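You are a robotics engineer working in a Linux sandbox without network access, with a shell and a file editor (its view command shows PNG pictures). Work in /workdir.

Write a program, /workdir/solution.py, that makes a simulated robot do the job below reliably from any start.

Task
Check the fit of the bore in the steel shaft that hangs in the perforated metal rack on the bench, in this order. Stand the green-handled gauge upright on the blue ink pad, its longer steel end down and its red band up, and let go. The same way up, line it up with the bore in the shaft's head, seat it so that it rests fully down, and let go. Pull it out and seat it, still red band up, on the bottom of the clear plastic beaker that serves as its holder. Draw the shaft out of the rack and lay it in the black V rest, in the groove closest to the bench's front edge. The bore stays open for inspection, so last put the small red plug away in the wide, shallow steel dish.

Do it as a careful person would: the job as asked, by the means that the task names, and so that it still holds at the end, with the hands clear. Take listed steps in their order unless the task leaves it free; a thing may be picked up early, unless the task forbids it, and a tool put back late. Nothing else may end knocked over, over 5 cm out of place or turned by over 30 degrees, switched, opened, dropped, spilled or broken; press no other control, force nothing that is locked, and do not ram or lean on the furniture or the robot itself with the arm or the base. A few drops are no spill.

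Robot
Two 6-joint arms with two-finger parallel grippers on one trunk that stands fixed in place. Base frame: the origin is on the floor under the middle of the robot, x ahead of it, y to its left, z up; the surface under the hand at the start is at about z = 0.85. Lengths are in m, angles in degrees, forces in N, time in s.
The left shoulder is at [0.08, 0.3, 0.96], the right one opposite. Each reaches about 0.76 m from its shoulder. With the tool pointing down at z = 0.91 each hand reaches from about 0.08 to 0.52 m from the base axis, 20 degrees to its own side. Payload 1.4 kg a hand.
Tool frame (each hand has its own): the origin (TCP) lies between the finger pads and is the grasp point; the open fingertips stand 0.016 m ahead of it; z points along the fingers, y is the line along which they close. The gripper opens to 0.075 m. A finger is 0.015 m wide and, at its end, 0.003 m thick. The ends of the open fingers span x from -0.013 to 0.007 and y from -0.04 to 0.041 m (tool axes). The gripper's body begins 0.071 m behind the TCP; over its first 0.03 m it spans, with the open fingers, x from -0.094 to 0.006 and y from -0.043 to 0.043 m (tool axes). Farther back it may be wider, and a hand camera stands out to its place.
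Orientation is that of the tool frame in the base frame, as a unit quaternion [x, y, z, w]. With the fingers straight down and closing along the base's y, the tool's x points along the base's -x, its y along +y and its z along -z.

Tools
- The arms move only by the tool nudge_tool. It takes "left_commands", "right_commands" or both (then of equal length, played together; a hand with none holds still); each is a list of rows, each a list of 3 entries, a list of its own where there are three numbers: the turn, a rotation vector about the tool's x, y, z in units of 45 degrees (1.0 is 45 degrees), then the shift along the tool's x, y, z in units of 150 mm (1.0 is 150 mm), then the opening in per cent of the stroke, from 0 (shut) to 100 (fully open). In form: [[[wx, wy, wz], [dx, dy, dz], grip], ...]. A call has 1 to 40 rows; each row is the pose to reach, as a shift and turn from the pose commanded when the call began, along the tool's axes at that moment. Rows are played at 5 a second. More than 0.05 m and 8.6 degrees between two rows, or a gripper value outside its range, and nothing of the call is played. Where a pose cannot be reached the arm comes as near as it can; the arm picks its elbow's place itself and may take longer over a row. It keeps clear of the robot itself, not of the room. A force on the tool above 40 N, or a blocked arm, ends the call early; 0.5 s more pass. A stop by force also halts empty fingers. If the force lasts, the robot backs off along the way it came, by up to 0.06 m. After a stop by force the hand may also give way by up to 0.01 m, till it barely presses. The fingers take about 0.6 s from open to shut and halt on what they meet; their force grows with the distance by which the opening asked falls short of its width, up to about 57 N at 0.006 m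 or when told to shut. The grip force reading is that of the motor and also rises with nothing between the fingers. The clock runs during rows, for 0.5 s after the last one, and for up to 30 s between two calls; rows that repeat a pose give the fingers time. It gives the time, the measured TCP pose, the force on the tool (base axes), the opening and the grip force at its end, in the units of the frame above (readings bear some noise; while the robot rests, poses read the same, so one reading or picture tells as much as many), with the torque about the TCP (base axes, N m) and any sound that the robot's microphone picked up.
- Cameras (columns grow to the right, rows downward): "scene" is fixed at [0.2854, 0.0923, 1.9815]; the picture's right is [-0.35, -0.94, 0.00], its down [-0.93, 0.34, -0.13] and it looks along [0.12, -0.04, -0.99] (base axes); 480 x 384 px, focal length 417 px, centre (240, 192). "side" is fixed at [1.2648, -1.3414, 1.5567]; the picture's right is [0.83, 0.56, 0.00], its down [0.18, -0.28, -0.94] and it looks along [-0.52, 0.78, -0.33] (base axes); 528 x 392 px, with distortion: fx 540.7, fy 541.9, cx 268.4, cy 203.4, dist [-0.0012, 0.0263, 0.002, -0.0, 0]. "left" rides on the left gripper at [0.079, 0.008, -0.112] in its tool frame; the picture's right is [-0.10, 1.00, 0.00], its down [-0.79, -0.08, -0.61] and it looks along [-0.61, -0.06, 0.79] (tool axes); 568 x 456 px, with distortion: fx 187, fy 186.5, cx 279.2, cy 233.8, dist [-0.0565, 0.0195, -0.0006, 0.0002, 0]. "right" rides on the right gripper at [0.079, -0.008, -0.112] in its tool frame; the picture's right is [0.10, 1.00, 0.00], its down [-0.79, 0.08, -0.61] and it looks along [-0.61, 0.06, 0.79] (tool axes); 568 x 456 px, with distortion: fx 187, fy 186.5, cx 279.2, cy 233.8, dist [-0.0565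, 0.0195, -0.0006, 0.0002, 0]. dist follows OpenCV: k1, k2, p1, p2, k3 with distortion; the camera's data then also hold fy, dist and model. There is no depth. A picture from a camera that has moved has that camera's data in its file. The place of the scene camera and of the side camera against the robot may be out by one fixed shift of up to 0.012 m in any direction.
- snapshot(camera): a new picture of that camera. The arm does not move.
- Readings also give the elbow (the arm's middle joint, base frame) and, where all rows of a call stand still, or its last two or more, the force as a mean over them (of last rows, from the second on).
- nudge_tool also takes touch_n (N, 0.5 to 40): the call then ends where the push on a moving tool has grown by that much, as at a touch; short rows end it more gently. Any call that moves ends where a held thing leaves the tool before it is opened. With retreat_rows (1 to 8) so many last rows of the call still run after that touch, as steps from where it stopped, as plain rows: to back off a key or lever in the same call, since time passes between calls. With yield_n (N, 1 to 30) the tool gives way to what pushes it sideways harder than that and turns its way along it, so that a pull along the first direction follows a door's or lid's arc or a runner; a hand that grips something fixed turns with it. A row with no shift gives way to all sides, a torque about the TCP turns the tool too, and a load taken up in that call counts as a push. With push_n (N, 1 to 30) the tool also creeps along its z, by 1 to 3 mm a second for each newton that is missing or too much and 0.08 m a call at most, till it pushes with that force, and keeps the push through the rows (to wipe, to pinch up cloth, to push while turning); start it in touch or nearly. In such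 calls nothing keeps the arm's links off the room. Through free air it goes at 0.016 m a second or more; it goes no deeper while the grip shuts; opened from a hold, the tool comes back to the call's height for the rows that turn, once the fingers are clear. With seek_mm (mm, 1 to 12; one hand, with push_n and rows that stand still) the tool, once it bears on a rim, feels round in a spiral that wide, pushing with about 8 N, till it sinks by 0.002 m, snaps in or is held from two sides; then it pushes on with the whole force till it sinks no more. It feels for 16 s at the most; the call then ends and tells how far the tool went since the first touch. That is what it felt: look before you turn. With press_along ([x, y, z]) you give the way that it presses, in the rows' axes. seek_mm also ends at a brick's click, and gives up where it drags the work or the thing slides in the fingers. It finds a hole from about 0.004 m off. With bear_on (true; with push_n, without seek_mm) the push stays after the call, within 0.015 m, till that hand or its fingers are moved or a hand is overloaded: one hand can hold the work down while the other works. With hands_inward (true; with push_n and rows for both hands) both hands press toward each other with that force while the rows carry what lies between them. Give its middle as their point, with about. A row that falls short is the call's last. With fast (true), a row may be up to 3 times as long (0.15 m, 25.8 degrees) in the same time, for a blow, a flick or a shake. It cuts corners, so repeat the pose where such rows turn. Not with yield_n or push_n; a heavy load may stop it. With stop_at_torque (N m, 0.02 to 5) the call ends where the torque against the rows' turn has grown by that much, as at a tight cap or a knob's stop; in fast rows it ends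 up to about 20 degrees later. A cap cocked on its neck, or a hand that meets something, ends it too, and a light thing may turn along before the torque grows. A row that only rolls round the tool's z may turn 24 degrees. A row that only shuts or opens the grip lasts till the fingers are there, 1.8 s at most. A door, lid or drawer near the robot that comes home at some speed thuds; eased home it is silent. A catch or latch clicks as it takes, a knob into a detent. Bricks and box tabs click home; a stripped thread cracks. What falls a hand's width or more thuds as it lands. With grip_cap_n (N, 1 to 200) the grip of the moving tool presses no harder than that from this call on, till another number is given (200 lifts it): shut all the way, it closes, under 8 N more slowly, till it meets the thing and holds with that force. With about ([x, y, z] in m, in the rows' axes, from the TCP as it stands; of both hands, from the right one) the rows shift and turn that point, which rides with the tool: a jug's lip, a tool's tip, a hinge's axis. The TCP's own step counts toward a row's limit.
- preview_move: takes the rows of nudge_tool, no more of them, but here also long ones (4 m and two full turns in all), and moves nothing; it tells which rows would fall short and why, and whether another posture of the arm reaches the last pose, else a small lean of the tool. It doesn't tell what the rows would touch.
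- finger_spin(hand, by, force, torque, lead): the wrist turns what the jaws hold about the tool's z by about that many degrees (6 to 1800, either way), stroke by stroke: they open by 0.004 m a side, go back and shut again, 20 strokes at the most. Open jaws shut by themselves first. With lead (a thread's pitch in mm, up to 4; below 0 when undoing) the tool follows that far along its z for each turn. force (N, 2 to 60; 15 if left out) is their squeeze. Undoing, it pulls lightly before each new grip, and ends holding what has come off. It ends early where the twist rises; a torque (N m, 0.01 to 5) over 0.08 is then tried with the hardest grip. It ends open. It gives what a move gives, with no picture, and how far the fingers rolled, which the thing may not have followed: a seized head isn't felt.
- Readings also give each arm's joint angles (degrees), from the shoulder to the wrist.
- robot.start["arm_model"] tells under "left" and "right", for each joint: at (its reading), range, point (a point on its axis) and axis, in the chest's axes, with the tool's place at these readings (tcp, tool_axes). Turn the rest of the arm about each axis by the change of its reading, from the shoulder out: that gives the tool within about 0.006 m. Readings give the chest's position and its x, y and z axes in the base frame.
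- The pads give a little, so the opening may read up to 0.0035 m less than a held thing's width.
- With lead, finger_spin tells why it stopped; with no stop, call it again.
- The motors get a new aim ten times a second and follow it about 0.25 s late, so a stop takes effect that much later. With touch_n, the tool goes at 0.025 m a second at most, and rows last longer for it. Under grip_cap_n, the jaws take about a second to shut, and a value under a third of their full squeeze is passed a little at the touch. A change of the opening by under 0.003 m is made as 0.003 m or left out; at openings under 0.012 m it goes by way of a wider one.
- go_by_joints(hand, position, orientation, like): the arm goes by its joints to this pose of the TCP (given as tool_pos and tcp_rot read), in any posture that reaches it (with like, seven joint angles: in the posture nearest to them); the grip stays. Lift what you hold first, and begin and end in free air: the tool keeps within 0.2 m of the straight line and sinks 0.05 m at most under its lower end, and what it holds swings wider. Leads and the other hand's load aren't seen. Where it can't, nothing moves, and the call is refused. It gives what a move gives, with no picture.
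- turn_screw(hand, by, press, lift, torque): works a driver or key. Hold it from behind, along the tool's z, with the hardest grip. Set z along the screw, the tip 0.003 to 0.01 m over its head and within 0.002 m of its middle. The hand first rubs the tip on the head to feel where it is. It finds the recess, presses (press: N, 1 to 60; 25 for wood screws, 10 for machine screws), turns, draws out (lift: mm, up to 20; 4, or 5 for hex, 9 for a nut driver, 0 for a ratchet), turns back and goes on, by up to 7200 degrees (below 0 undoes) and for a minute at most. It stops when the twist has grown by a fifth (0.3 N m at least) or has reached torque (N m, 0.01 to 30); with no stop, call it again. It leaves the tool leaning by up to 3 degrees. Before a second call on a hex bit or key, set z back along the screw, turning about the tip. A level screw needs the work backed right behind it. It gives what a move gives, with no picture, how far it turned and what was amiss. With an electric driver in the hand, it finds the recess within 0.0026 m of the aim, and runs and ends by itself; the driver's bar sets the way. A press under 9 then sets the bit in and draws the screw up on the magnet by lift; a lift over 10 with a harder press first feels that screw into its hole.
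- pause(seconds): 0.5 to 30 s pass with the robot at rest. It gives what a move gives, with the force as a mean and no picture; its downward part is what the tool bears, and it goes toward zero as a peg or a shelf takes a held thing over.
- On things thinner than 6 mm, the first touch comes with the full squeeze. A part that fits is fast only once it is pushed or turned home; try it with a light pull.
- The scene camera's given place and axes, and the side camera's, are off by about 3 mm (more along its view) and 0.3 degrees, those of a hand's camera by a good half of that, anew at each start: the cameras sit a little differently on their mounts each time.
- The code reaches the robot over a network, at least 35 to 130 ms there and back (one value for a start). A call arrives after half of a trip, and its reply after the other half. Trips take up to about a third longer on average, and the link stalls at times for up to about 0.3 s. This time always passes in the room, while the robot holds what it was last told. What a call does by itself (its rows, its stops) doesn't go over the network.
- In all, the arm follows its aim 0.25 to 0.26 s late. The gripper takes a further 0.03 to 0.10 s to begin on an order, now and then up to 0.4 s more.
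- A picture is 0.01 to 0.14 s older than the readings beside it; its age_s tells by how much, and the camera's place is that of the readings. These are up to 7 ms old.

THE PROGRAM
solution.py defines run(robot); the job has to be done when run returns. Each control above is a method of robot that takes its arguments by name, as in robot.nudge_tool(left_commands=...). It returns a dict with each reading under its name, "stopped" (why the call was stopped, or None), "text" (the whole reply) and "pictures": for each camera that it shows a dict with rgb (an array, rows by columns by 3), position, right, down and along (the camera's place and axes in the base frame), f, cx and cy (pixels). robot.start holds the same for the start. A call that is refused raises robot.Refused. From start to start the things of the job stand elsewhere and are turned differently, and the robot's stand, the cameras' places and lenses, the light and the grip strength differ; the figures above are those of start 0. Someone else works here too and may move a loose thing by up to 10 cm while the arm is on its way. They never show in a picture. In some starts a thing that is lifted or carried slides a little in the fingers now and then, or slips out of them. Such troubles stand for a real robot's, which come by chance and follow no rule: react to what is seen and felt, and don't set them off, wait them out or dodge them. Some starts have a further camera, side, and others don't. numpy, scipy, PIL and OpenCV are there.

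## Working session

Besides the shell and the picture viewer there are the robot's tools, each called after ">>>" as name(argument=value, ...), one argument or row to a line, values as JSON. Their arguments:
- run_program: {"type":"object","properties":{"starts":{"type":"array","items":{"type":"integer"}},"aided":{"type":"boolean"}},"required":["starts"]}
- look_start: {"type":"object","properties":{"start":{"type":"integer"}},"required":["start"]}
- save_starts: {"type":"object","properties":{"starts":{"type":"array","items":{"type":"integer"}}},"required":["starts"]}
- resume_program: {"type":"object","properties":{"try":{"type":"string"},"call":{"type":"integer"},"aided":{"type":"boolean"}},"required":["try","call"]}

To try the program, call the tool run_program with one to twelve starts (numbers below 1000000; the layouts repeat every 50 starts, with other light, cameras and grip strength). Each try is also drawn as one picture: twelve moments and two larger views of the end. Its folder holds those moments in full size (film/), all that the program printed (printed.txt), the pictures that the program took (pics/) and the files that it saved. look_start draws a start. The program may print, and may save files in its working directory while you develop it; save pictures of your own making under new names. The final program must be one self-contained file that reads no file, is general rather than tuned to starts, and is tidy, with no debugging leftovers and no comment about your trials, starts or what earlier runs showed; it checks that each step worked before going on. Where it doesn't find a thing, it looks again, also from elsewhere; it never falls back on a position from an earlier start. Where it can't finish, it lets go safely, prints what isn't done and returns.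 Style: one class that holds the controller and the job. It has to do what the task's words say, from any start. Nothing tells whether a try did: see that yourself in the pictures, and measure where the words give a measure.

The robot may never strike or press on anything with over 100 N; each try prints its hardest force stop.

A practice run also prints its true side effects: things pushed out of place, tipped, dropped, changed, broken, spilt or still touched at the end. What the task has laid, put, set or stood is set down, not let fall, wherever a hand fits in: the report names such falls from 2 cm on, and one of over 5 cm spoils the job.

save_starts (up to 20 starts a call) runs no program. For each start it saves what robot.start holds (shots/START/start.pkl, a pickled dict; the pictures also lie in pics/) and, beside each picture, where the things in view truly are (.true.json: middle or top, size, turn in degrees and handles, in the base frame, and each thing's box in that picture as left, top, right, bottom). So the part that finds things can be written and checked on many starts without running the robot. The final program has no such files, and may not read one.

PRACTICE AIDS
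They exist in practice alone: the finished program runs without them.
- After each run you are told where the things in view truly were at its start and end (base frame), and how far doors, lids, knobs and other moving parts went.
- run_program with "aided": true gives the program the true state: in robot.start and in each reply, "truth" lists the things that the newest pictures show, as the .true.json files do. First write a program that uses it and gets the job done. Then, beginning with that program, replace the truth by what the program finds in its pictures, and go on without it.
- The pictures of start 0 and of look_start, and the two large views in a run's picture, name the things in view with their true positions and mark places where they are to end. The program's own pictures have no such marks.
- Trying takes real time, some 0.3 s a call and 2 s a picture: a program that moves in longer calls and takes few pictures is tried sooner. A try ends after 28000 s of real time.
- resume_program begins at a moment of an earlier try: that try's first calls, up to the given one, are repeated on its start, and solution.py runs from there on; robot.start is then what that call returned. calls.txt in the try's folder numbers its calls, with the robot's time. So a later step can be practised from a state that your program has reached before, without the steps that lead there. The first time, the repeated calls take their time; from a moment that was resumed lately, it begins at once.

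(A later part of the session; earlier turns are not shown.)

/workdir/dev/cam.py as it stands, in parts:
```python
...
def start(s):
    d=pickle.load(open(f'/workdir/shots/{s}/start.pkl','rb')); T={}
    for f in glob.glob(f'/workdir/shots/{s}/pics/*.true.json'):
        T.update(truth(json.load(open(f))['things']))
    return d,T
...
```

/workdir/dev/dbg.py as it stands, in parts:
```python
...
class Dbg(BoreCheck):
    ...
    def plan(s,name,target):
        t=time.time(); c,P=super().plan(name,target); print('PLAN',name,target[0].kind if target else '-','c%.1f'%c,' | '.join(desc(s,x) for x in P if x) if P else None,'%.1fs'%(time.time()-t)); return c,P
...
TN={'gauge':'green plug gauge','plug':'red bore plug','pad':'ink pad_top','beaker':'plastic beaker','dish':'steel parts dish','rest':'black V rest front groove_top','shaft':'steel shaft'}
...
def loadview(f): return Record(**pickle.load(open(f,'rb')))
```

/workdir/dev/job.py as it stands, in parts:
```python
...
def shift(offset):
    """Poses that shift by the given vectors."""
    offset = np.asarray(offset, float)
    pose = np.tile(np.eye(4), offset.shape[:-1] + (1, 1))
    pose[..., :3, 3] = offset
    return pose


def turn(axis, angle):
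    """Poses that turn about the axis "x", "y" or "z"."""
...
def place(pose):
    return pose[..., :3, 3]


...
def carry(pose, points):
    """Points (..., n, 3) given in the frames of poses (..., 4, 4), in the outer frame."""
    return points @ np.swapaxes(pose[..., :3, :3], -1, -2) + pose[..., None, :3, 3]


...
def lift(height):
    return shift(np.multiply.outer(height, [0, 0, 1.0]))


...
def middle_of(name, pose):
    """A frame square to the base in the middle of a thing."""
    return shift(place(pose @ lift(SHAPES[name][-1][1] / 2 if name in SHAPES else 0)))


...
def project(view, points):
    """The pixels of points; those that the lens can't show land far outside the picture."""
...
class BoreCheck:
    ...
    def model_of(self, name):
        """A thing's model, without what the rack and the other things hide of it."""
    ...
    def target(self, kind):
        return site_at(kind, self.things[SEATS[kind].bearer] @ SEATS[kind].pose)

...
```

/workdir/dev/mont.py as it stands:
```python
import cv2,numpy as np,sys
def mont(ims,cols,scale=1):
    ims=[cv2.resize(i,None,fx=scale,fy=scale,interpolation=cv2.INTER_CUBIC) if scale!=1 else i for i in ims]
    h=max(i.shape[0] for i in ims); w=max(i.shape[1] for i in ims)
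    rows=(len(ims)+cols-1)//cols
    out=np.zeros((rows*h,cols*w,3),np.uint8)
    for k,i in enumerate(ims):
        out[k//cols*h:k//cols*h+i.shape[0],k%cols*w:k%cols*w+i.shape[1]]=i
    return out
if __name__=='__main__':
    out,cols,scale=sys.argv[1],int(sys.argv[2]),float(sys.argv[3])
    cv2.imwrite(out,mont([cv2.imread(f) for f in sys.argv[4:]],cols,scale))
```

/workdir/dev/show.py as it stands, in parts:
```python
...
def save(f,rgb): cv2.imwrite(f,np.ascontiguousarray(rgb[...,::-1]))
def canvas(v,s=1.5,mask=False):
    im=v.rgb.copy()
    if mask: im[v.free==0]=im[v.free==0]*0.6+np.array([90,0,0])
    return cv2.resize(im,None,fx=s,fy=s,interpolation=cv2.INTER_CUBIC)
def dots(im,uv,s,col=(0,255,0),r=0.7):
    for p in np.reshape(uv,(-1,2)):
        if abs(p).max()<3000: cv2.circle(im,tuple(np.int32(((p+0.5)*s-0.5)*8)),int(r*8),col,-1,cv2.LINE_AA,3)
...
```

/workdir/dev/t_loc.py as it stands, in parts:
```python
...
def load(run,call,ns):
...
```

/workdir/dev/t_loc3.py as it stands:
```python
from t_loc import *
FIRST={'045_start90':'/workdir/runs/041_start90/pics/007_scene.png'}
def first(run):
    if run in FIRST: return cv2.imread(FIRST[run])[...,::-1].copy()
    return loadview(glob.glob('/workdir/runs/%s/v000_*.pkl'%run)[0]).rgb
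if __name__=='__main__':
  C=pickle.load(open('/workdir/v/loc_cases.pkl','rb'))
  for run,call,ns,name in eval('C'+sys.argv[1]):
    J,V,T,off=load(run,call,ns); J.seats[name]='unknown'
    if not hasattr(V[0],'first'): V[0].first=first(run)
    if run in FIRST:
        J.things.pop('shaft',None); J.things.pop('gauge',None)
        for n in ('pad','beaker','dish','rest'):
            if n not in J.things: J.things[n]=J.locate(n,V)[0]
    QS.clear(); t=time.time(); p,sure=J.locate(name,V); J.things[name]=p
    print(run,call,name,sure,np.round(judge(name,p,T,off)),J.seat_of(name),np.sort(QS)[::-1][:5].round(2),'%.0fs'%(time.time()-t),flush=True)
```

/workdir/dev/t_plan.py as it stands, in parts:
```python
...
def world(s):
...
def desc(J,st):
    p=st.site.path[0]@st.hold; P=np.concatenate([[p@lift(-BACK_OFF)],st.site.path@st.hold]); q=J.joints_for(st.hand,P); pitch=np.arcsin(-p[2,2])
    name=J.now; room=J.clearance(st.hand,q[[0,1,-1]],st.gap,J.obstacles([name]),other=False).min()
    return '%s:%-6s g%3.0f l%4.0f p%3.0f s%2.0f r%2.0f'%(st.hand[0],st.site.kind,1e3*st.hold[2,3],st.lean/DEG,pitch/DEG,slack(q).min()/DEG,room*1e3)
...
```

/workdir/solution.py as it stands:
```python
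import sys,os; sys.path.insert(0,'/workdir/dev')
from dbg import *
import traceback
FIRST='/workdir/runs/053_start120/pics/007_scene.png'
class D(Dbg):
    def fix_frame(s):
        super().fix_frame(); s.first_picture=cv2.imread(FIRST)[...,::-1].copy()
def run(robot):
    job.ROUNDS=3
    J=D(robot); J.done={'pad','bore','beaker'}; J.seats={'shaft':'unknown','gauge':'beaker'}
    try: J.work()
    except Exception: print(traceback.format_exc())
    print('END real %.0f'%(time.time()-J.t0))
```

```bash
cd /workdir/dev; ./lg 057_start120 'locate pad' 110
```

```text
 locate pad True [417. -289. 850.] err [-39.8 -390.9 0.] tilt 0.0 true None bench q [0.54 0.54 0.35 0.27] n 4 2s
 locate beaker True [384. -137. 850.] err [-40.7 -392.4 0.] tilt 0.0 true 0 bench q [0.36 0.23 0.2 0.] n 4 2s
 locate dish True [391. 379. 850.] err [-41.2 -388.9 0.] tilt 0.0 true 0 bench q [0.46 0.46 0.35 0.32] n 4 2s
 locate rest False [603. -253. 850.] err [-42.3 -390.1 0.] tilt 0.0 true None bench q [0.39 0.38 0.34 0.24] n 4 1s
 locate shaft False [603. -175. 888.] err [-40.3 -394.5 -0.8] tilt 89.6 true 88 bench q [0.52 0.52 0.51 0.49] n 32 16s
 locate gauge True [386. -138. 853.] err [-40.3 -391.3 -0.4] tilt 0.2 true 0 beaker q [0.54 0.18 0.15 0.08] n 6 2s
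 locate plug True [537. 252. 850.] err [-39.6 -389. -0.] tilt 0.0 true 0 bench q [0.67 0.67 0.67 0.66] n 4 1s
 > look_closer rest
 #31 t617.5 r n21 at [485.6 -334.5 1043.] miss [-0.9 -0.8 -1.5] gap 74.8 w0.0 
 #32 t618.3 r n1 at [485.7 -334.5 1042.6] miss [-0.8 -0.8 -1.9] gap 74.8 w0.0 
 #34 t623.1 r n21 at [279.1 -558.3 1151.4] miss [-1. 1.7 1.4] gap 74.8 w0.0 
 track rest [9] True q 0.48 moved [-0.4 2.9 -0.] [-0. -0.] err [-42.7 -387.2 0.] tilt 0.0 true None
 > look_closer shaft
 #35 t627.7 r n18 at [539.9 -331.2 1026.9] miss [-1.5 0.4 2.5] gap 74.8 w0.0 
 #36 t628.5 r n1 at [539.9 -331.2 1027.] miss [-1.5 0.4 2.6] gap 74.8 w0.0 
 #38 t632.8 r n18 at [279.5 -560.9 1151.] miss [-0.5 -0.9 1.] gap 74.8 w0.0 
 track shaft [10] True q 0.35 moved [-3.9 5.4 0.3] [0.77 0.01] err [-43. -389.1 -0.4] tilt 89.6 true 88
 > bring shaft rest
PLAN shaft rest c3.8 r:rest g113 l 180 p 68 q5 3 q6 -84 | r:rest g113 l 180 p 67 q5 4 q6 -81 1.6s
 > take shaft
 > grasp shaft
 #39 t641.9 r n28 at [582.5 -281.8 943.1] miss [0.2 0.8 3.2] gap 47.8 w0.0 
 track shaft [11] True q 0.40 moved [0.6 -8.3 -0.1] [-0.56 -0.01] err [-43.3 -397.4 -0.5] tilt 89.6 true 88
 #41 t644.6 r n9 at [600.9 -291.2 887.5] miss [-1.3 -0.6 -1.2] gap 47.8 w0.0 
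 #42 t646.0 r n3 at [603.8 -291.2 888.6] miss [1.6 -0.5 -0.1] gap 39.8 w0.0 
Setback: the fingers missed the shaft.
 > recover
 #43 t646.8 l n0 at [278.7 559.9 1154.1] miss [0.2 -0.2 -0.] gap 75.0 w0.0 
 #44 t647.5 r n0 at [603.9 -290.9 889.1] miss [0.1 0.3 0.5] gap 39.8 w0.0 
 #45 t648.9 r n3 at [603.8 -290.4 889.1] miss [-0. 0.8 0.5] gap 59.7 w0.0 
 #46 t650.9 r n7 at [583.5 -290.9 938.8] miss [0.2 0.1 -0.8] gap 59.7 w0.0 
 #47 t657.1 r n28 at [280. -560.3 1148.9] miss [0. -0.3 -1.1] gap 59.7 w0.0 
 > survey
 #49 t661.0 l n16 at [580.2 278.9 1138.7] miss [0.5 -0.1 -1.3] gap 75.0 w0.0 
 #50 t661.7 l n1 at [580.2 278.8 1138.9] miss [0.5 -0.2 -1.1] gap 75.0 w0.0 
 sight True change [-0.36 0.12 -0.24] [-1.3 0.5 -1.3] resid [-0.27 0.11 -0.19] [-0.8 0.4 -1.] err [0.52 0.21 -0.29 0.47 1.02 3.96] [-5.9 -5.8 -1.8] [-0.07 -0.03 -0.02] [0
 #52 t666.3 l n12 at [624. 164.4 1118.9] miss [-0.5 -1.6 -1.] gap 75.0 w0.0 
 #53 t667.1 l n1 at [623.9 164.3 1118.7] miss [-0.6 -1.7 -1.3] gap 75.0 w0.0 
 sight True change [0.08 -0.14 0.02] [0.8 -0.3 0.1] resid [0.05 -0.11 -0.] [0.5 -0.2 0.1] err [0.54 0.21 -0.3 0.49 1.05 3.99] [-5.9 -5.8 -1.7] [-0.07 -0.03 -0.02] [0.3 0.
 #55 t672.0 l n15 at [378.6 321.2 1078.] miss [-0.8 0.6 -2.] gap 75.0 w0.0 
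 #56 t672.8 l n1 at [378.6 321.2 1078.] miss [-0.8 0.6 -2.] gap 75.0 w0.0 
 sight True change [-0.05 0.09 0.05] [0.3 -0.1 2.2] resid [-0.02 0.07 0.03] [0.3 -0.1 1.3] err [0.53 0.03 -0.23 0.6 1.09 3.99] [-4.8 -6.3 -2.9] [-0.06 0. -0.01] [0.6 1. -
 #58 t679.2 l n21 at [279.8 559.5 1151.9] miss [-0.2 -0.5 1.9] gap 75.0 w0.0 
 #59 t684.6 r n24 at [558.3 -3.6 1120.4] miss [-0.1 -0.3 0.4] gap 74.6 w0.0 
 #60 t685.4 r n1 at [558.1 -3.2 1120.3] miss [-0.3 0.1 0.3] gap 74.6 w0.0 
 sight True change [0.24 0.05 -0.07] [0. 0.8 -0.3] resid [0.17 0.03 -0.04] [0.1 0.5 -0.2] err [-0.59 0.19 0.09 -0.3 -0.78 -0.64] [-8.4 -0.5 0.1] [-0.04 -0.07 -0.07] [0.4 
 #62 t689.6 r n12 at [373.7 -236.8 1079.6] miss [-0.1 0.3 -0.4] gap 74.6 w0.0 
 #63 t690.4 r n1 at [373.7 -236.8 1079.6] miss [-0.1 0.3 -0.4] gap 74.6 w0.0 
 sight True change [-0.23 -0.16 0.01] [-1.2 -0.7 2.3] resid [-0.16 -0.14 0.02] [-0.9 -0.4 1.7] err [-0.55 0.09 0.22 -0.39 -0.83 -0.58] [-7.7 -0.5 -0.4] [-0.04 -0.12 -0.09
 #65 t696.7 r n21 at [280.7 -559.5 1151.6] miss [0.7 0.5 1.6] gap 74.6 w0.0 
 locate pad True [417. -288. 850.] err [-39.6 -390.3 0.] tilt 0.0 true None bench q [0.62] n 1 0s
 locate beaker True [384. -136. 850.] err [-40.6 -392.3 0.] tilt 0.0 true 0 bench q [0.41] n 1 0s
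 locate dish True [391. 379. 850.] err [-41.2 -388.6 0.] tilt 0.0 true 0 bench q [0.47] n 1 0s
 locate rest True [603. -253. 850.] err [-41.7 -390. 0.] tilt 0.0 true None bench q [0.43] n 1 0s
 locate shaft False [602. -172. 887.] err [-43.6 -391.3 1.1] tilt 88.0 true 88 rest q [0.53 0.53 0.52 0.48] n 35 17s
 locate gauge True [388. -137. 853.] err [-39.1 -390.5 -0.4] tilt 0.2 true 0 beaker q [0.53] n 1 0s
 locate plug True [537. 252. 850.] err [-39.6 -389. -0.] tilt 0.0 true 0 bench q [0.69] n 1 0s
 > look_closer shaft
 #66 t720.2 r n18 at [536.1 -329.4 1025.8] miss [-1.8 0.2 -0.2] gap 74.6 w0.0 
 #67 t721.0 r n1 at [536.1 -329.5 1025.8] miss [-1.8 0.1 -0.2] gap 74.6 w0.0 
 #69 t725.3 r n18 at [279.5 -559.5 1151.] miss [-0.5 0.5 1.] gap 74.6 w0.0 
 track shaft [18] True q 0.35 moved [-2.6 3. -0.3] [-0. 1.48] err [-43.8 -388.3 0.9] tilt 88.0 true 88
 > bring shaft rest
PLAN shaft rest c3.9 r:rest g113 l 180 p 68 q5 5 q6 -84 | r:rest g113 l 180 p 67 q5 4 q6 -82 1.5s
 > take shaft
 > grasp shaft
 #70 t734.1 r n28 at [582.8 -278.4 945.2] miss [2.3 1.6 3.7] gap 47.8 w0.0 
 #71 t735.1 r n2 at [580.2 -280.7 941.4] miss [-0.3 -0.7 -0.] gap 47.8 w0.0 
 track shaft [19] True q 0.40 moved [1.3 -8.8 -0.6] [0. -0.14] err [-42.7 -397.1 0.3] tilt 88.0 true 88
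 #73 t738.0 r n10 at [603. -291.3 891.1] miss [0.5 -1. 1.1] gap 47.8 w0.0 
 #74 t739.4 r n3 at [603.1 -291.4 890.8] miss [0.6 -1.1 0.8] gap 39.4 w0.0 
Setback: the fingers missed the shaft.
 > recover
 #75 t740.1 l n0 at [279.5 560.1 1154.4] miss [0.2 -0.2 -0.2] gap 75.0 w0.0 
 #76 t740.9 r n0 at [603. -290.6 891.1] miss [-0.1 0.8 0.3] gap 39.4 w0.0 
 #77 t742.3 r n3 at [603. -290.6 891.1] miss [-0.1 0.8 0.3] gap 59.5 w0.0 
 #78 t744.3 r n7 at [580.7 -289.2 938.5] miss [-1.1 0.5 -3.1] gap 59.5 w0.0 
 #79 t750.5 r n28 at [278.4 -559.7 1148.8] miss [-1.6 0.3 -1.2] gap 59.5 w0.0 
Not done: lay the shaft in the V rest's front groove.
Not done: put the plug in the dish.
END real 278
```

```bash
cd /workdir/dev; cat show.py; cat t_slid.py | head -30; ls ../runs/057_start120/*.pkl | xargs -n1 basename | tr '\n' ' '; ls ../runs/053_start120/pics/3[1-4]*.png ../runs/053_start120/pics/4*.png | xargs -n1 basename | tr '\n' ' '
```

```text
import sys; sys.path.insert(0,'/workdir/dev')
from dbg import *
from mont import mont
def save(f,rgb): cv2.imwrite(f,np.ascontiguousarray(rgb[...,::-1]))
def canvas(v,s=1.5,mask=False):
    im=v.rgb.copy()
    if mask: im[v.free==0]=im[v.free==0]*0.6+np.array([90,0,0])
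    return cv2.resize(im,None,fx=s,fy=s,interpolation=cv2.INTER_CUBIC)
def dots(im,uv,s,col=(0,255,0),r=0.7):
    for p in np.reshape(uv,(-1,2)):
        if abs(p).max()<3000: cv2.circle(im,tuple(np.int32(((p+0.5)*s-0.5)*8)),int(r*8),col,-1,cv2.LINE_AA,3)
def finish(im,v,s,txt='',crop=(0,330,60,500)):
    if v.camera in HANDS: im=np.ascontiguousarray(im[int(crop[0]*s):int(crop[1]*s),int(crop[2]*s):int(crop[3]*s)][::-1,::-1])
    cv2.putText(im,'%s %s %s'%(getattr(v,'n',''),v.camera,txt),(5,20),0,0.6,(255,255,0),2); return im
if __name__=='__main__':
    run,cols,s=sys.argv[1],int(sys.argv[2]),float(sys.argv[3]); import glob; ims=[]
    for n in sys.argv[4:]:
        v=loadview(glob.glob('/workdir/runs/%s*/v%03d_*.pkl'%(run,int(n)))[0]); ims.append(finish(canvas(v,s),v,s))
    save('/workdir/v/a.png',mont(ims,cols))
def plane(v,o,u,w,ur,wr,res=0.0004,grid=0.02):
    U,V=np.meshgrid(np.arange(ur[0],ur[1],res),np.arange(wr[1],wr[0],-res))
    uv=project(v,np.array(o)+U[...,None]*np.array(u)+V[...,None]*np.array(w)); im=cv2.remap(v.rgb,uv,None,cv2.INTER_CUBIC)
    for g in np.arange(np.ceil(ur[0]/grid)*grid,ur[1],grid):
        x=int(round((g-ur[0])/res)); im[::6,min(x,im.shape[1]-1)]=(255,255,0); cv2.putText(im,'%d'%round(g*1e3),(x+2,12),0,0.4,(255,0,255),1)
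    for g in np.arange(np.ceil(wr[0]/grid)*grid,wr[1],grid):
        y=int(round((wr[1]-g)/res)); im[min(y,im.shape[0]-1),::6]=(255,255,0); cv2.putText(im,'%d'%round(g*1e3),(2,y-2),0,0.4,(255,0,255),1)
    return im
import re,glob,numpy as np
for f in sorted(glob.glob('/workdir/runs/0[345]*_start*/log.txt')):
    run=f.split('/')[3]
    if run[:3] not in ('036','037','040','050'): continue
    last={}; step=''
    for l in open(f,errors='ignore'):
        if l.startswith('  > '): step=l.split()[1]; 
        m=re.search(r'#(\d+) t\S+ (\w) n\d+ at \[(.*?)\].* gap (\S+) w(\S+) T\[(.*?)\]/(\S+)',l)
        if m:
            h=m.group(2); p=np.array(m.group(3).split(),float); c=np.array(m.group(6).split(),float); d=np.linalg.norm(p-c); g=float(m.group(4))
            if h in last and int(m.group(1))-last[h][2]<12 and abs(d-last[h][0])>7 and g>5 and step not in('grasp','take'):
                print(run,'#'+m.group(1),h,step,'dist %.0f -> %.0f gap %.1f -> %.1f tilt %s'%(last[h][0],d,last[h][1],g,m.group(7)))
            last[h]=(d,g,int(m.group(1)))
        if 'Setback' in l: print('      ',run,step,l.strip()[:95])
data.pkl s000_recover.pkl s038_bring.pkl s038_take.pkl s042_recover.pkl s069_bring.pkl s069_take.pkl s074_recover.pkl t009_rest.pkl t010_shaft.pkl t011_shaft.pkl t018_shaft.pkl t019_shaft.pkl v000_scene.pkl v001_scene.pkl v002_left.pkl v003_left.pkl v004_left.pkl v005_left.pkl v006_right.pkl v007_right.pkl v008_right.pkl v009_right.pkl v010_right.pkl v011_right.pkl v012_scene.pkl v013_left.pkl v014_left.pkl v015_left.pkl v016_right.pkl v017_right.pkl v018_right.pkl v019_right.pkl ls: cannot access '../runs/053_start120/pics/3[1-4]*.png': No such file or directory
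ls: cannot access '../runs/053_start120/pics/4*.png': No such file or directory
basename: missing operand
Try 'basename --help' for more information.
```

```bash
cd /workdir/dev; export OMP_NUM_THREADS=1; cat > ov.py <<'E'
from show import *
from t_r109 import state, world
import glob
def over(J,name,v,pose,col,im,s):
    for t in J.model_of(name)(v,pose):
        if len(t.points) and t.kind!='streak': dots(im,project(v,carry(pose,t.points)),s,col,0.8)
def tracked(run,n,name):
    nm,ns,p0,p1,things=pickle.load(open('/workdir/runs/%s/t%03d_%s.pkl'%(run,n,name),'rb'))
    vs=[loadview(glob.glob('/workdir/runs/%s/v%03d_*.pkl'%(run,k))[0]) for k in ns]
    J=world(0); J.holes=vs[0].holes; J.things=things; return J,vs,p0,p1
if __name__=='__main__':
    run,n,name=sys.argv[1],int(sys.argv[2]),sys.argv[3]; J,vs,p0,p1=tracked(run,n,name); ims=[]
    for v in vs:
        c=project(v,place(middle_of(name,p1))).astype(int); R=100 if v.camera in HANDS else 50; s=400/R/1.0*0.6
        for p,col in ((None,0),(p0,(255,0,0)),(p1,(0,255,0))):
            im=canvas(v,s)
            if p is not None: over(J,name,v,p,col,im,s)
            im=cv2.getRectSubPix(im,(int(1.7*R*s),int(2.4*R*s)),(float(c[0]*s),float(c[1]*s))); ims.append(im)
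    save('/workdir/v/a.png',mont(ims,3))
E
python ov.py 057_start120 11 shaft; ls ../runs/053_start120/pics | tail -30 | tr '\n' ' '; ls ../runs/053_start120/film
```

```text
255_right.json 255_right.png 256_scene.json 256_scene.png 259_left.json 259_left.png 294_right.json 294_right.png 296_right.json 296_right.png 350_scene.json 350_scene.png 353_left.json 353_left.png 356_left.json 356_left.png 359_left.json 359_left.png 362_left.json 362_left.png 367_right.json 367_right.png 370_right.json 370_right.png 373_right.json 373_right.png 378_right.json 378_right.png 384_right.json 384_right.png 00_0s.png
01_30s.png
02_53s.png
03_112s.png
04_138s.png
05_204s.png
06_250s.png
07_339s.png
08_409s.png
09_536s.png
10_650s.png
11_733s.png
```

View /workdir/v/a.png

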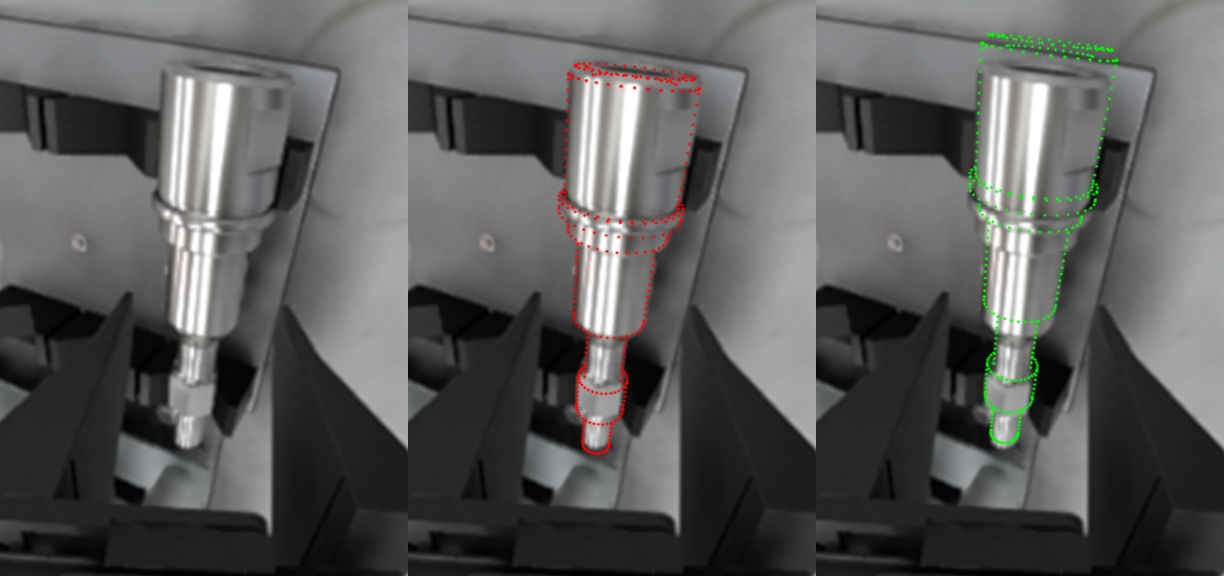

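```bash
cd /workdir/dev; ls ../runs/053_start120/pics/*.png | xargs -n1 basename | tail -22 | tr '\n' ' '; cat > m1.py <<'E'
from show import *
import glob
R='/workdir/runs/053_start120/'
ims=[]
for f in ['pics/350_scene.png','film/10_650s.png','film/11_733s.png']:
    im=cv2.imread(R+f)[...,::-1]; h,w=im.shape[:2]; im=im[int(h*.4):int(h*.8),:int(w*.4)]; ims.append(cv2.resize(im,(480,384),interpolation=cv2.INTER_CUBIC))
for f in sorted(glob.glob(R+'pics/*right.png'))[-3:]:
    ims.append(cv2.resize(cv2.imread(f)[...,::-1],(480,384)))
save('/workdir/v/a.png',mont(ims,3))
E
python m1.py
```

```text
217_right.png 222_right.png 232_right.png 233_scene.png 236_left.png 241_right.png 242_scene.png 255_right.png 256_scene.png 259_left.png 294_right.png 296_right.png 350_scene.png 353_left.png 356_left.png 359_left.png 362_left.png 367_right.png 370_right.png 373_right.png 378_right.png 384_right.png 
```

View /workdir/v/a.png

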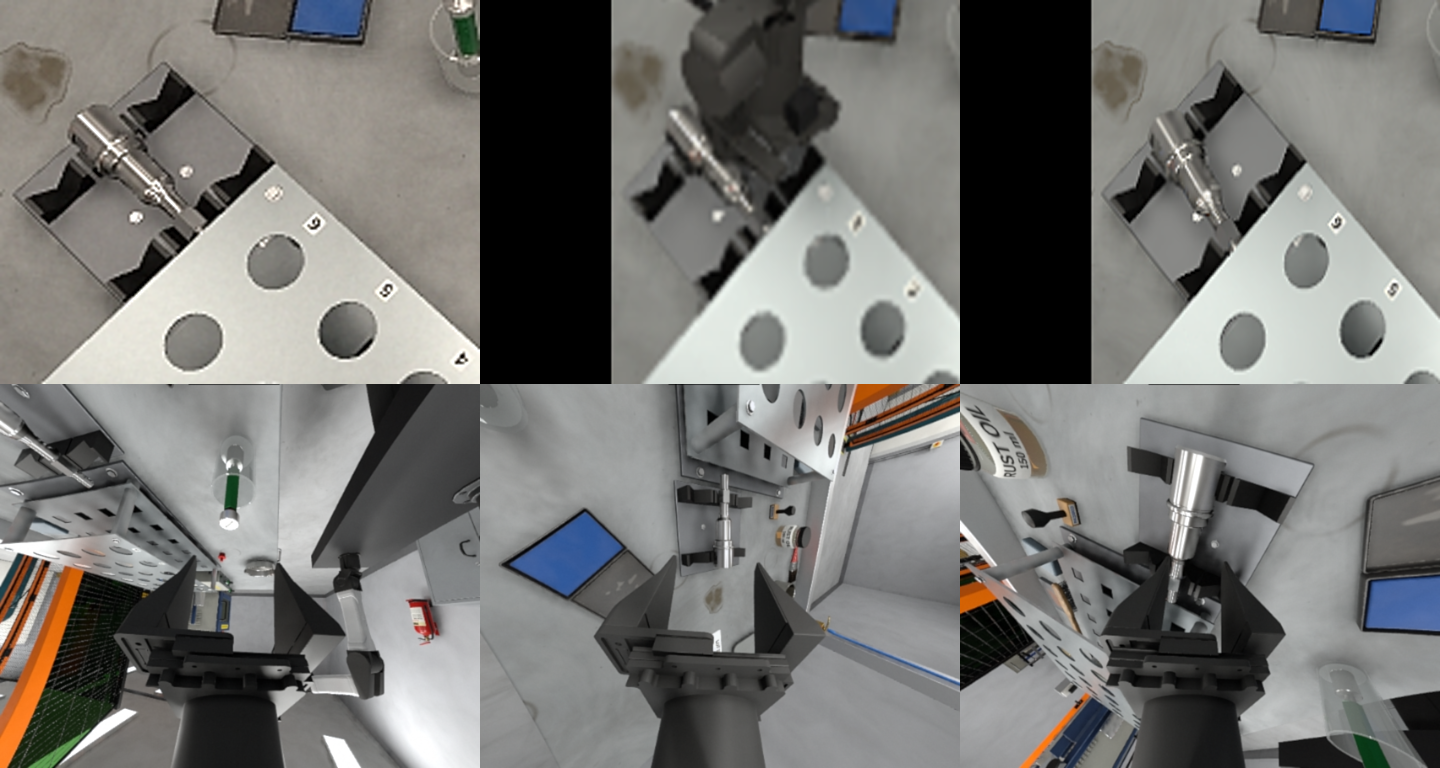

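```bash
cd /workdir/dev; sed -n '420,460p' ../runs/053_start120/calls.txt | awk '{printf "%s %s %s | ", $1,$2,substr($4,1,5)}'; cat > drive_at.py <<'E'
import sys,os; sys.path.insert(0,'/workdir/dev')
from dbg import *
E
cat > drive_peek2.py <<'E'
import sys,os; sys.path.insert(0,'/workdir/dev')
from dbg import *
def run(robot):
    s=robot.start
    print({k:s[k] for k in s if k.startswith('right') or k=='time'})
    o=robot.snapshot(camera='scene')
    print([t for t in o['truth'] if 'steel shaft' in str(t.get('name'))])
E
cp drive_peek2.py ../solution.py
```

```text
420 716.0 go_by | 421 716.7 go_by | 422 717.5 go_by | 423 719.1 nudge | 424 720.7 nudge | 425 722.6 nudge | 426 723.4 go_by | 427 724.2 go_by | 428 725.4 nudge | 429 727.4 nudge | 430 733.0 nudge | 
```

>>> resume_program(
  try="053_start120",
  call=400,
  aided=true,
)

```text
start 120: the program ran to its end; ended at 700 s after 1 calls; force stops 0; side effects: bench shaft on the floor; bench shaft was dropped, not set down; picture: runs/058_start120/film.png
truly, at the start (base frame, m): green plug gauge middle [0.447, 0.03, 0.863], turned -90.0 degrees; ink pad top [0.422, -0.285, 0.864], turned -143.0 degrees; shaft bore at A4 top [0.65, 0.082, 0.999], turned -90.0 degrees; beaker top [0.4, -0.133, 0.854], turned -97.0 degrees; steel shaft middle [0.65, 0.082, 0.948], turned -16.0 degrees; black V rest front groove top [0.61, -0.25, 0.868], turned -90.0 degrees; red bore plug middle [0.542, 0.254, 0.867], turned -118.0 degrees; steel parts dish middle [0.397, 0.381, 0.871], turned -76.0 degrees; ink pad middle [0.444, -0.314, 0.858], turned -143.0 degrees; plastic beaker middle [0.4, -0.133, 0.893], turned -97.0 degrees; right bench drawer middle [0.483, -0.379, 0.74], slid to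 0.0 (shut 0.0, open 0.34); left bench drawer middle [0.483, 0.52, 0.74], slid to 0.0 (shut 0.0, open 0.34); leak tester start button middle [0.61, 0.578, 0.886], slid to -0.0 (shut 0.0, open 0.004); leak tester power switch middle [0.607, 0.627, 0.879], turned to 0.0 degrees (shut 0.0, open 90.0); route card middle [0.66, -0.6, 0.85], turned -86.0 degrees
truly, at the end (base frame, m): green plug gauge middle [0.392, -0.133, 0.922], turned -138.0 degrees; ink pad top [0.422, -0.285, 0.864], turned -143.0 degrees; shaft bore at A4 top [-0.384, -1.161, 0.025], turned 94.0 degrees; beaker top [0.39, -0.131, 0.854], turned -100.0 degrees; steel shaft middle [-0.334, -1.164, 0.019], turned -104.0 degrees; black V rest front groove top [0.61, -0.25, 0.868], turned -90.0 degrees; red bore plug middle [0.542, 0.254, 0.867], turned -118.0 degrees; steel parts dish middle [0.397, 0.381, 0.871], turned -76.0 degrees; inspection stamp middle [0.905, -0.205, 0.887], turned -90.0 degrees; black jar lid middle [0.97, -0.28, 0.934], turned -90.0 degrees; rust oil jar middle [0.97, -0.28, 0.894], turned -90.0 degrees; ink pad middle [0.444, -0.314, 0.858], turned -143.0 degrees; plastic beaker middle [0.39, -0.131, 0.892], turned -100.0 degrees; right bench drawer middle [0.483, -0.379, 0.74], slid to 0.0 (shut 0.0, open 0.34); route card middle [0.66, -0.6, 0.85], turned -86.0 degrees; scrap tin middle [0.98, -0.49, 0.88], turned -90.0 degrees
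truly, parts that move: right bench drawer slides from 0 (shut) to 340 (open) mm: 0 at the start, 0 to 0 on the way, 0 at the end; left bench drawer slides from 0 (shut) to 340 (open) mm: 0 at the start, 0 to 0 on the way, 0 at the end; leak tester start button slides from 0 (shut) to 4 (open) mm: -0 at the start, -0 to -0 on the way, -0 at the end; leak tester power switch turns from 0 (shut) to 90 (open) degrees: 0 at the start, 0 to 0 on the way, 0 at the end; clamp wedge bolt slides from 0 (shut) to 72 (open) mm: 0 at the start, 0 to 0 on the way, 0 at the end; red sealing clamp turns from 0 (shut) to 100 (open) degrees: 100 at the start, 100 to 100 on the way, 100 at the end
{'time': 700.0, 'right_tool_pos': [0.7022, -0.2381, 0.9799], 'right_tcp_rot': [-0.634, 0.686, -0.23, 0.271], 'right_ft_force': [1.8, -0.3, -0.6], 'right_ft_torque': [-0.04, 0.04, 0.01], 'right_finger_gap': 0.0, 'right_finger_force': 40.6, 'right_joint angles': [10.7, 66.1, 0.0, 15.3, 57.2, 95.5, -76.8], 'right_elbow': [0.3171, -0.2509, 1.067]}
[{'name': 'steel shaft', 'centre': [-0.334, -1.164, 0.019], 'size': [0.047, 0.047, 0.18], 'yaw': -104.0, 'tilt': 83, 'foot_top_z': [-0.024, 0.062]}]
```

```bash
cd /workdir/dev; export OMP_NUM_THREADS=1; cp final_053.py ../solution.py; sed -n 110,238p ../src/a_geometry.py; python - <<'E'
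from t_plan import *
d,T=start(0)
for j in d['arm_model']['right']['joints'] if 'joints' in d['arm_model']['right'] else d['arm_model']['right']: print(j if not isinstance(j,dict) else (j.get('name'),j['range']))
import collections
print(collections.Counter(tuple(np.round(start(s)[1][TN['rest']]['c'][:2],2)) for s in range(50)))
E
```

```text
def inverse(pose):
    return np.linalg.inv(pose)


def place(pose):
    return pose[..., :3, 3]


def axis_of(pose):
    return pose[..., :3, 2]


def carry(pose, points):
    """Points (..., n, 3) given in the frames of poses (..., 4, 4), in the outer frame."""
    return points @ np.swapaxes(pose[..., :3, :3], -1, -2) + pose[..., None, :3, 3]


def length(vector):
    return np.linalg.norm(vector, axis=-1)


def lift(height):
    return shift(np.multiply.outer(height, [0, 0, 1.0]))


def aim(point, yaw, pitch, roll=0.0):
    """A tool pose: pitch counts downward from level, and at roll 0 the camera hangs below."""
    return shift(point) @ turn("z", yaw) @ turn("y", np.pi / 2 + pitch) @ turn("z", roll)


def between(first, last, count):
    """Poses along the straight way from first to last, without the first."""
    return first @ twist(np.outer(np.arange(1, count + 1) / count, untwist(inverse(first) @ last)))


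def combinations(*ranges):
    return [grid.ravel() for grid in np.meshgrid(*ranges, indexing="ij")]


def links(joints):
    """The frames of the six joints and of the tool, from the arm's foot."""
    frames = [turn("z", joints[..., 0])]
    offsets = [(SHOULDER, 0, 0), (0, 0, UPPER_ARM), FOREARM, (0, 0, WRIST), (0, 0, 0)]
    for index, (offset, axis) in enumerate(zip(offsets, "yyyxz"), 1):
        frames.append(frames[-1] @ shift(offset) @ turn(axis, joints[..., index]))
    return frames + [frames[-1] @ shift(TOOL)]


def solve_joints(pose):
    """The joint angles for tool poses from the arm's foot; out of reach, the elbow overextends."""
    wrist = place(pose) - pose[..., :3, :3] @ TOOL
    swing = np.arctan2(wrist[..., 1], wrist[..., 0])
    rest = turn("z", -swing) @ pose
    dip = np.arctan2(-rest[..., 2, 2], rest[..., 0, 2]) + np.pi / 2
    out = np.hypot(wrist[..., 0], wrist[..., 1]) - SHOULDER - WRIST * np.sin(dip)
    up = wrist[..., 2] - WRIST * np.cos(dip)
    fore = length(FOREARM)
    cosine = (out ** 2 + up ** 2 - UPPER_ARM ** 2 - fore ** 2) / (2 * UPPER_ARM * fore)
    bend = np.arccos(np.clip(cosine, -1, 1)) - np.sqrt(2 * np.clip(cosine - 1, 0, 1))
    lean = np.arctan2(out, up) - np.arctan2(fore * np.sin(bend), UPPER_ARM + fore * np.cos(bend))
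    elbow = ELBOW_STRAIGHT + bend
    return np.stack([swing, lean, elbow, dip - lean - elbow,
                     -np.arcsin(np.clip(rest[..., 1, 2], -1, 1)),
                     np.arctan2(rest[..., 1, 0], rest[..., 1, 1])], -1)


def within_range(joints):
    """Joint angles kept to their ranges; an arm that can't stretch so far just stays back."""
    lowest = JOINT_LOW - 6 * DEG * (np.arange(6) == 2)
    excess = np.maximum(lowest - joints, 0)[..., 2:3]
    return np.clip(joints + excess * [0, -0.49, 1, -0.51, 0, 0], lowest, JOINT_HIGH)


def slack(joints):
    """How far joints stay inside their ranges; near full reach, a degree stands for 2 mm."""
    bend, least = joints[..., 2] - ELBOW_STRAIGHT, JOINT_LOW[2] - ELBOW_STRAIGHT
    room = np.minimum(joints - JOINT_LOW, JOINT_HIGH - joints)
    room[..., 2] = np.minimum(0.56 * (bend * np.abs(bend) - least ** 2),
                              JOINT_HIGH[2] - joints[..., 2])
    return room.min(-1)


def arm_balls(joints, gap, load=None):
    """Centres and radii of the balls that cover an arm, and its load if it has one."""
    frames = links(joints)
    finger = FINGER_BALLS + np.multiply.outer(gap, [[0, 0.5, 0, 0]])
    parts = [(frames[1], [(0, 0, z, 0.045) for z in (0.13, 0.2, UPPER_ARM)]),
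             (frames[2], [(FOREARM[0], 0, z, 0.038) for z in (0.05, 0.115, 0.18)]),
             (frames[3], [(0, 0, 0, 0.042), (-0.06, 0, WRIST, 0.04), (-0.05, 0, 0.03, 0.03)]),
             (frames[6], HAND_BALLS)] + ([] if load is None else [(frames[6], load)])
    parts = [(frame, np.asarray(balls)) for frame, balls in parts]
    centres = [carry(frame, balls[..., :3]) for frame, balls
               in parts + [(frames[6], finger), (frames[6], finger * [1, -1, 1, 1])]]
    radii = [balls[:, 3] for _, balls in parts] + 2 * [FINGER_BALLS[:, 3]]
    return np.concatenate(centres, -2), np.concatenate(radii)


def box(low, high):
    """An obstacle: a box square to the base."""
    low, high = np.array(low), np.array(high)
    return Record(inward=shift(-(low + high) / 2), half=(high - low) / 2, ring=None)


def tube(pose, radius, bottom, top, hollow=None):
    """An obstacle: a cylinder about the z of a pose, hollow out to the given radius."""
    ring = 0.0 if hollow is None else (radius + hollow) / 2
    return Record(inward=inverse(pose @ lift((bottom + top) / 2)), ring=ring,
                  half=np.array([radius - ring, (top - bottom) / 2]))


def distance_to(solids, points):
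    """Signed distances of points from the nearest of some obstacles."""
    least = np.full(points.size // 3, np.inf)
    for solid in solids:
        local = carry(solid.inward, points.reshape(-1, 3)).T
        if solid.ring is not None:
            local = np.stack([np.hypot(local[0], local[1]) - solid.ring, local[2]])
        beyond = np.abs(local) - solid.half[:, None]
        outside = np.sqrt((np.maximum(beyond, 0) ** 2).sum(0))
        least = np.minimum(least, outside + np.minimum(beyond.max(0), 0))
    return least.reshape(points.shape[:-1])


def apart(points, centres, radii):
    """The distances of points from the nearest of some balls."""
    squares = ((points ** 2).sum(-1)[..., None] + (centres ** 2).sum(-1)[..., None, :]
               - 2 * points @ np.swapaxes(centres, -1, -2))
    return (np.sqrt(np.maximum(squares, 0)) - radii).min(-1)
at
range
point
axis
slides
tcp
tool_axes
Counter({(np.float64(0.61), np.float64(-0.3)): 11, (np.float64(0.61), np.float64(-0.35)): 9, (np.float64(0.61), np.float64(-0.25)): 7, (np.float64(0.66), np.float64(-0.25)): 7, (np.float64(0.66), np.float64(-0.3)): 5, (np.float64(0.61), np.float64(-0.2)): 3, (np.float64(0.66), np.float64(-0.35)): 2, (np.float64(0.56), np.float64(-0.35)): 2, (np.float64(0.56), np.float64(-0.3)): 2, (np.float64(0.71), np.float64(-0.3)): 2})
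```

```bash
cd /workdir/dev; export OMP_NUM_THREADS=1; cat > t_far.py <<'E'
from t_plan import *
seen={}
for s in range(50):
    c=tuple(np.round(start(s)[1][TN['rest']]['c'][:2],2)); seen.setdefault(c,s)
def cases(J):
    seat=J.target('rest').path[0]; mid=place(seat@lift(0.09))
    def at(dx,dy,dz,yaw): return shift(mid+[dx,dy,dz])@turn('z',yaw*DEG)@shift(-mid)@seat
    return {'g2':at(.06,0,0,0),'g3':at(.12,0,0,0),'d120':at(.07,.014,.011,-14),'d159':at(.115,.035,.008,32),'d159b':at(.115,.035,.008,-32),'d12':at(.03,0,0.002,27)}
if __name__=='__main__':
  for c,s in sorted(seen.items()):
    if c[1] not in (-0.3,-0.2) and c!=(0.66,-0.25): continue
    J=world(s); J.things['gauge']=J.target('beaker').path[0]; J.now='shaft'
    for k,p in cases(J).items():
        J.things['shaft']=p; J.seats['shaft']='bench'; cst,P=J.plan('shaft',[J.target('rest')])
        print(s,float(c[0]),float(c[1]),k,'c%.1f'%cst,' | '.join(desc(J,x) for x in P) if P else 'NONE',flush=True)
E
python t_far.py
```

```text
21 0.56 -0.3 g2 c2.9 r:bench  g113 l 180 p 68 s14 r19 | r:rest   g113 l 180 p 75 s25 r17
21 0.56 -0.3 g3 c6.8 r:bench  g107 l 170 p 51 s18 r 8 | r:rest   g107 l 170 p 72 s24 r25
21 0.56 -0.3 d120 c3.4 r:bench  g106 l 160 p 60 s12 r21 | r:rest   g106 l 160 p 65 s22 r31
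21 0.56 -0.3 d159 c7.7 r:bench  g 93 l   0 p 45 s 7 r16 | r:rest   g 93 l   0 p 75 s23 r15
21 0.56 -0.3 d159b cinf NONE
21 0.56 -0.3 d12 c4.2 r:bench  g 93 l   0 p 67 s10 r20 | r:rest   g 93 l   0 p 75 s24 r13
1 0.61 -0.3 g2 c6.3 r:bench  g107 l 170 p 59 s 7 r18 | r:rest   g107 l 170 p 65 s18 r30
1 0.61 -0.3 g3 c9.9 r:bench  g107 l 160 p 42 s 9 r17 | r:rest   g107 l 160 p 60 s16 r35
1 0.61 -0.3 d120 c5.5 r:bench  g107 l 160 p 48 s21 r13 | r:rest   g107 l 160 p 60 s16 r35
1 0.61 -0.3 d159 c9.2 r:bench  g 92 l -10 p 37 s 8 r10 | r:rest   g 92 l -10 p 59 s28 r16
1 0.61 -0.3 d159b cinf NONE
1 0.61 -0.3 d12 c5.3 r:bench  g 99 l -20 p 54 s21 r21 | r:rest   g 99 l -20 p 48 s24 r15
16 0.61 -0.2 g2 c6.9 r:bench  g101 l 150 p 49 s 7 r15 | r:rest   g101 l 150 p 53 s19 r33
16 0.61 -0.2 g3 c10.0 r:bench  g107 l 160 p 42 s 8 r17 | r:rest   g107 l 160 p 60 s17 r35
16 0.61 -0.2 d120 c5.1 r:bench  g 98 l 140 p 42 s13 r19 | r:rest   g 98 l 140 p 45 s19 r26
16 0.61 -0.2 d159 c9.1 r:bench  g 92 l -10 p 37 s 9 r10 | r:rest   g 92 l -10 p 59 s17 r16
16 0.61 -0.2 d159b cinf NONE
16 0.61 -0.2 d12 c4.3 r:bench  g113 l 180 p 60 s12 r16 | r:rest   g113 l 180 p 60 s26 r21
2 0.66 -0.3 g2 c9.8 r:bench  g107 l 160 p 42 s13 r17 | r:rest   g107 l 160 p 48 s23 r24
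2 0.66 -0.3 g3 c18.2 r:bench  g101 l 150 p 26 s 6 r 6 | r:rest   g101 l 150 p 43 s19 r23
2 0.66 -0.3 d120 c8.5 r:bench  g101 l 140 p 33 s14 r12 | r:rest   g101 l 140 p 37 s12 r21
2 0.66 -0.3 d159 c17.7 r:bench  g107 l 170 p 22 s 6 r 6 | r:rest   g107 l 170 p 51 s27 r29
2 0.66 -0.3 d159b cinf NONE
2 0.66 -0.3 d12 c7.0 r:bench  g 99 l -20 p 48 s11 r13 | r:rest   g 99 l -20 p 48 s25 r15
14 0.66 -0.25 g2 c9.7 r:bench  g107 l 160 p 42 s14 r17 | r:rest   g107 l 160 p 48 s27 r24
14 0.66 -0.25 g3 c16.7 r:bench  g101 l 150 p 26 s 8 r 6 | r:rest   g101 l 150 p 43 s25 r23
14 0.66 -0.25 d120 c8.0 r:bench  g101 l 140 p 33 s16 r12 | r:rest   g101 l 140 p 37 s19 r21
14 0.66 -0.25 d159 c16.2 r:bench  g107 l 170 p 22 s 8 r 6 | r:rest   g107 l 170 p 51 s27 r29
14 0.66 -0.25 d159b cinf NONE
14 0.66 -0.25 d12 c7.4 r:bench  g106 l 180 p 52 s 8 r17 | r:rest   g106 l 180 p 52 s23 r18
38 0.71 -0.3 g2 c16.7 r:bench  g101 l 150 p 26 s11 r 6 | r:rest   g101 l 150 p 38 s14 r18
38 0.71 -0.3 g3 cinf NONE
38 0.71 -0.3 d120 c20.0 r:bench  g103 l 140 p 23 s13 r 6 | r:rest   g103 l 140 p 28 s15 r17
38 0.71 -0.3 d159 cinf NONE
38 0.71 -0.3 d159b cinf NONE
38 0.71 -0.3 d12 c11.5 r:bench  g105 l 190 p 44 s 8 r17 | r:rest   g105 l 190 p 44 s14 r11
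```

```bash
cd /workdir/dev; ls ../runs/053_start159/pics/*.png | xargs -n1 basename | tr '\n' ' '; cat > m1.py <<'E'
from show import *
import glob
R='/workdir/runs/053_start159/pics/'
fs=sorted(glob.glob(R+'*.png')); i=[k for k,f in enumerate(fs) if 'scene' in f and int(f.split('/')[-1][:3])>280][0]
ims=[cv2.resize(cv2.imread(f)[...,::-1],(520,416),interpolation=cv2.INTER_CUBIC) for f in [fs[i]]+[f for f in fs[i+1:i+13] if 'right' in f][:5]]
print(fs[i]); save('/workdir/v/a.png',mont(ims,3))
E
python m1.py; cat t_loc6.py; cat t_loc7.py
```

```text
000_left.png 000_right.png 000_scene.png 000_side.png 007_scene.png 008_scene.png 011_left.png 015_left.png 019_left.png 023_left.png 029_right.png 033_right.png 037_right.png 043_right.png 051_scene.png 055_left.png 058_left.png 062_left.png 066_left.png 071_right.png 075_right.png 078_right.png 083_right.png 094_right.png 095_scene.png 104_right.png 105_scene.png 109_left.png 129_left.png 133_right.png 137_right.png 187_left.png 188_scene.png 190_left.png 211_left.png 212_scene.png 225_left.png 226_scene.png 228_left.png 258_right.png 261_right.png 306_scene.png 309_left.png 312_left.png 315_left.png 320_right.png 323_right.png 326_right.png 331_right.png 335_left.png 339_left.png 344_right.png 348_scene.png 351_left.png 354_left.png 358_right.png 361_right.png 366_left.png 371_right.png 375_right.png 379_left.png 384_scene.png 387_left.png 390_left.png 394_right.png 397_right.png 400_right.png 405_left.png 410_right.png 414_left.png 418_right.png 422_scene.png 425_left.png 428_left.png 431_left.png 434_left.png 438_right.png 441_right.png 444_right.png 449_left.png 454_right.png 458_left.png 462_right.png 466_scene.png 469_left.png 472_left.png 476_right.png 479_right.png 482_right.png 487_left.png 491_right.png 495_left.png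 499_right.png 503_scene.png 506_left.png 509_left.png 512_left.png 516_right.png 519_right.png 524_left.png 528_right.png 532_left.png 536_right.png 540_left.png 545_right.png 549_scene.png 552_left.png 555_left.png 558_left.png 562_right.png 565_right.png 568_right.png 573_left.png 577_right.png 581_left.png 585_right.png 589_scene.png 592_left.png 595_left.png 598_left.png 602_right.png 605_right.png 608_right.png 613_left.png 617_right.png 621_left.png 625_right.png 629_scene.png 632_left.png 635_left.png 638_left.png 642_right.png 645_right.png 648_right.png 652_left.png 657_left.png 661_right.png 665_left.png 669_right.png 673_scene.png 676_left.png 679_left.png 682_left.png 686_right.png 689_right.png 693_left.png 697_right.png 702_left.png 706_right.png /workdir/runs/053_start159/pics/306_scene.png
from t_loc3 import *
FIRST['046_start90']=FIRST['045_start90']
FIRST['048_start97']='/workdir/runs/041_start97/pics/007_scene.png'
for run,k in (('048_start97',0),('048_start97',1),('046_start90',0),('046_start90',1),('046_start90',2),('045_start90',0),('045_start90',1)):
    call,ns=surveys(run)[k]
    J,V,T,off=load(run,call,ns); J.seats['shaft']='unknown'; V[0].first=first(run)
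    J.things.pop('shaft',None); J.things.pop('gauge',None)
    for n in ('pad','beaker','dish','rest'):
        if n not in J.things: J.things[n]=J.locate(n,V)[0]
    QS.clear(); t=time.time(); p,sure=J.locate('shaft',V); J.things['shaft']=p; J.seats['shaft']=J.seat_of('shaft')
    print(run,k,sure,np.round(judge('shaft',p,T,off)),J.seat_of('shaft'),np.round(QS[-2:],2),'%.0fs'%(time.time()-t),flush=True)
    if 'gauge' not in J.things: J.things['gauge']=J.target('beaker').path[0]
    print('   plan',J.plan('shaft',[J.target('rest')])[0])
from t_loc3 import *
FIRST['046_start90']=FIRST['047_start90']=FIRST['045_start90']
for run,k in (('047_start90',0),('047_start90',1),('046_start90',0),('045_start90',0),('045_start90',1)):
    call,ns=surveys(run)[k]
    J,V,T,off=load(run,call,ns); J.seats['gauge']='beaker'; V[0].first=first(run)
    J.things.pop('shaft',None); J.things.pop('gauge',None)
    for n in ('pad','beaker','dish','rest'):
        if n not in J.things: J.things[n]=J.locate(n,V)[0]
    QS.clear(); t=time.time(); p,sure=J.locate('gauge',V); J.things['gauge']=p
    print(run,k,sure,np.round(judge('gauge',p,T,off)),J.seat_of('gauge'),np.sort(QS)[::-1][:5].round(2),'%.0fs'%(time.time()-t),flush=True)
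```

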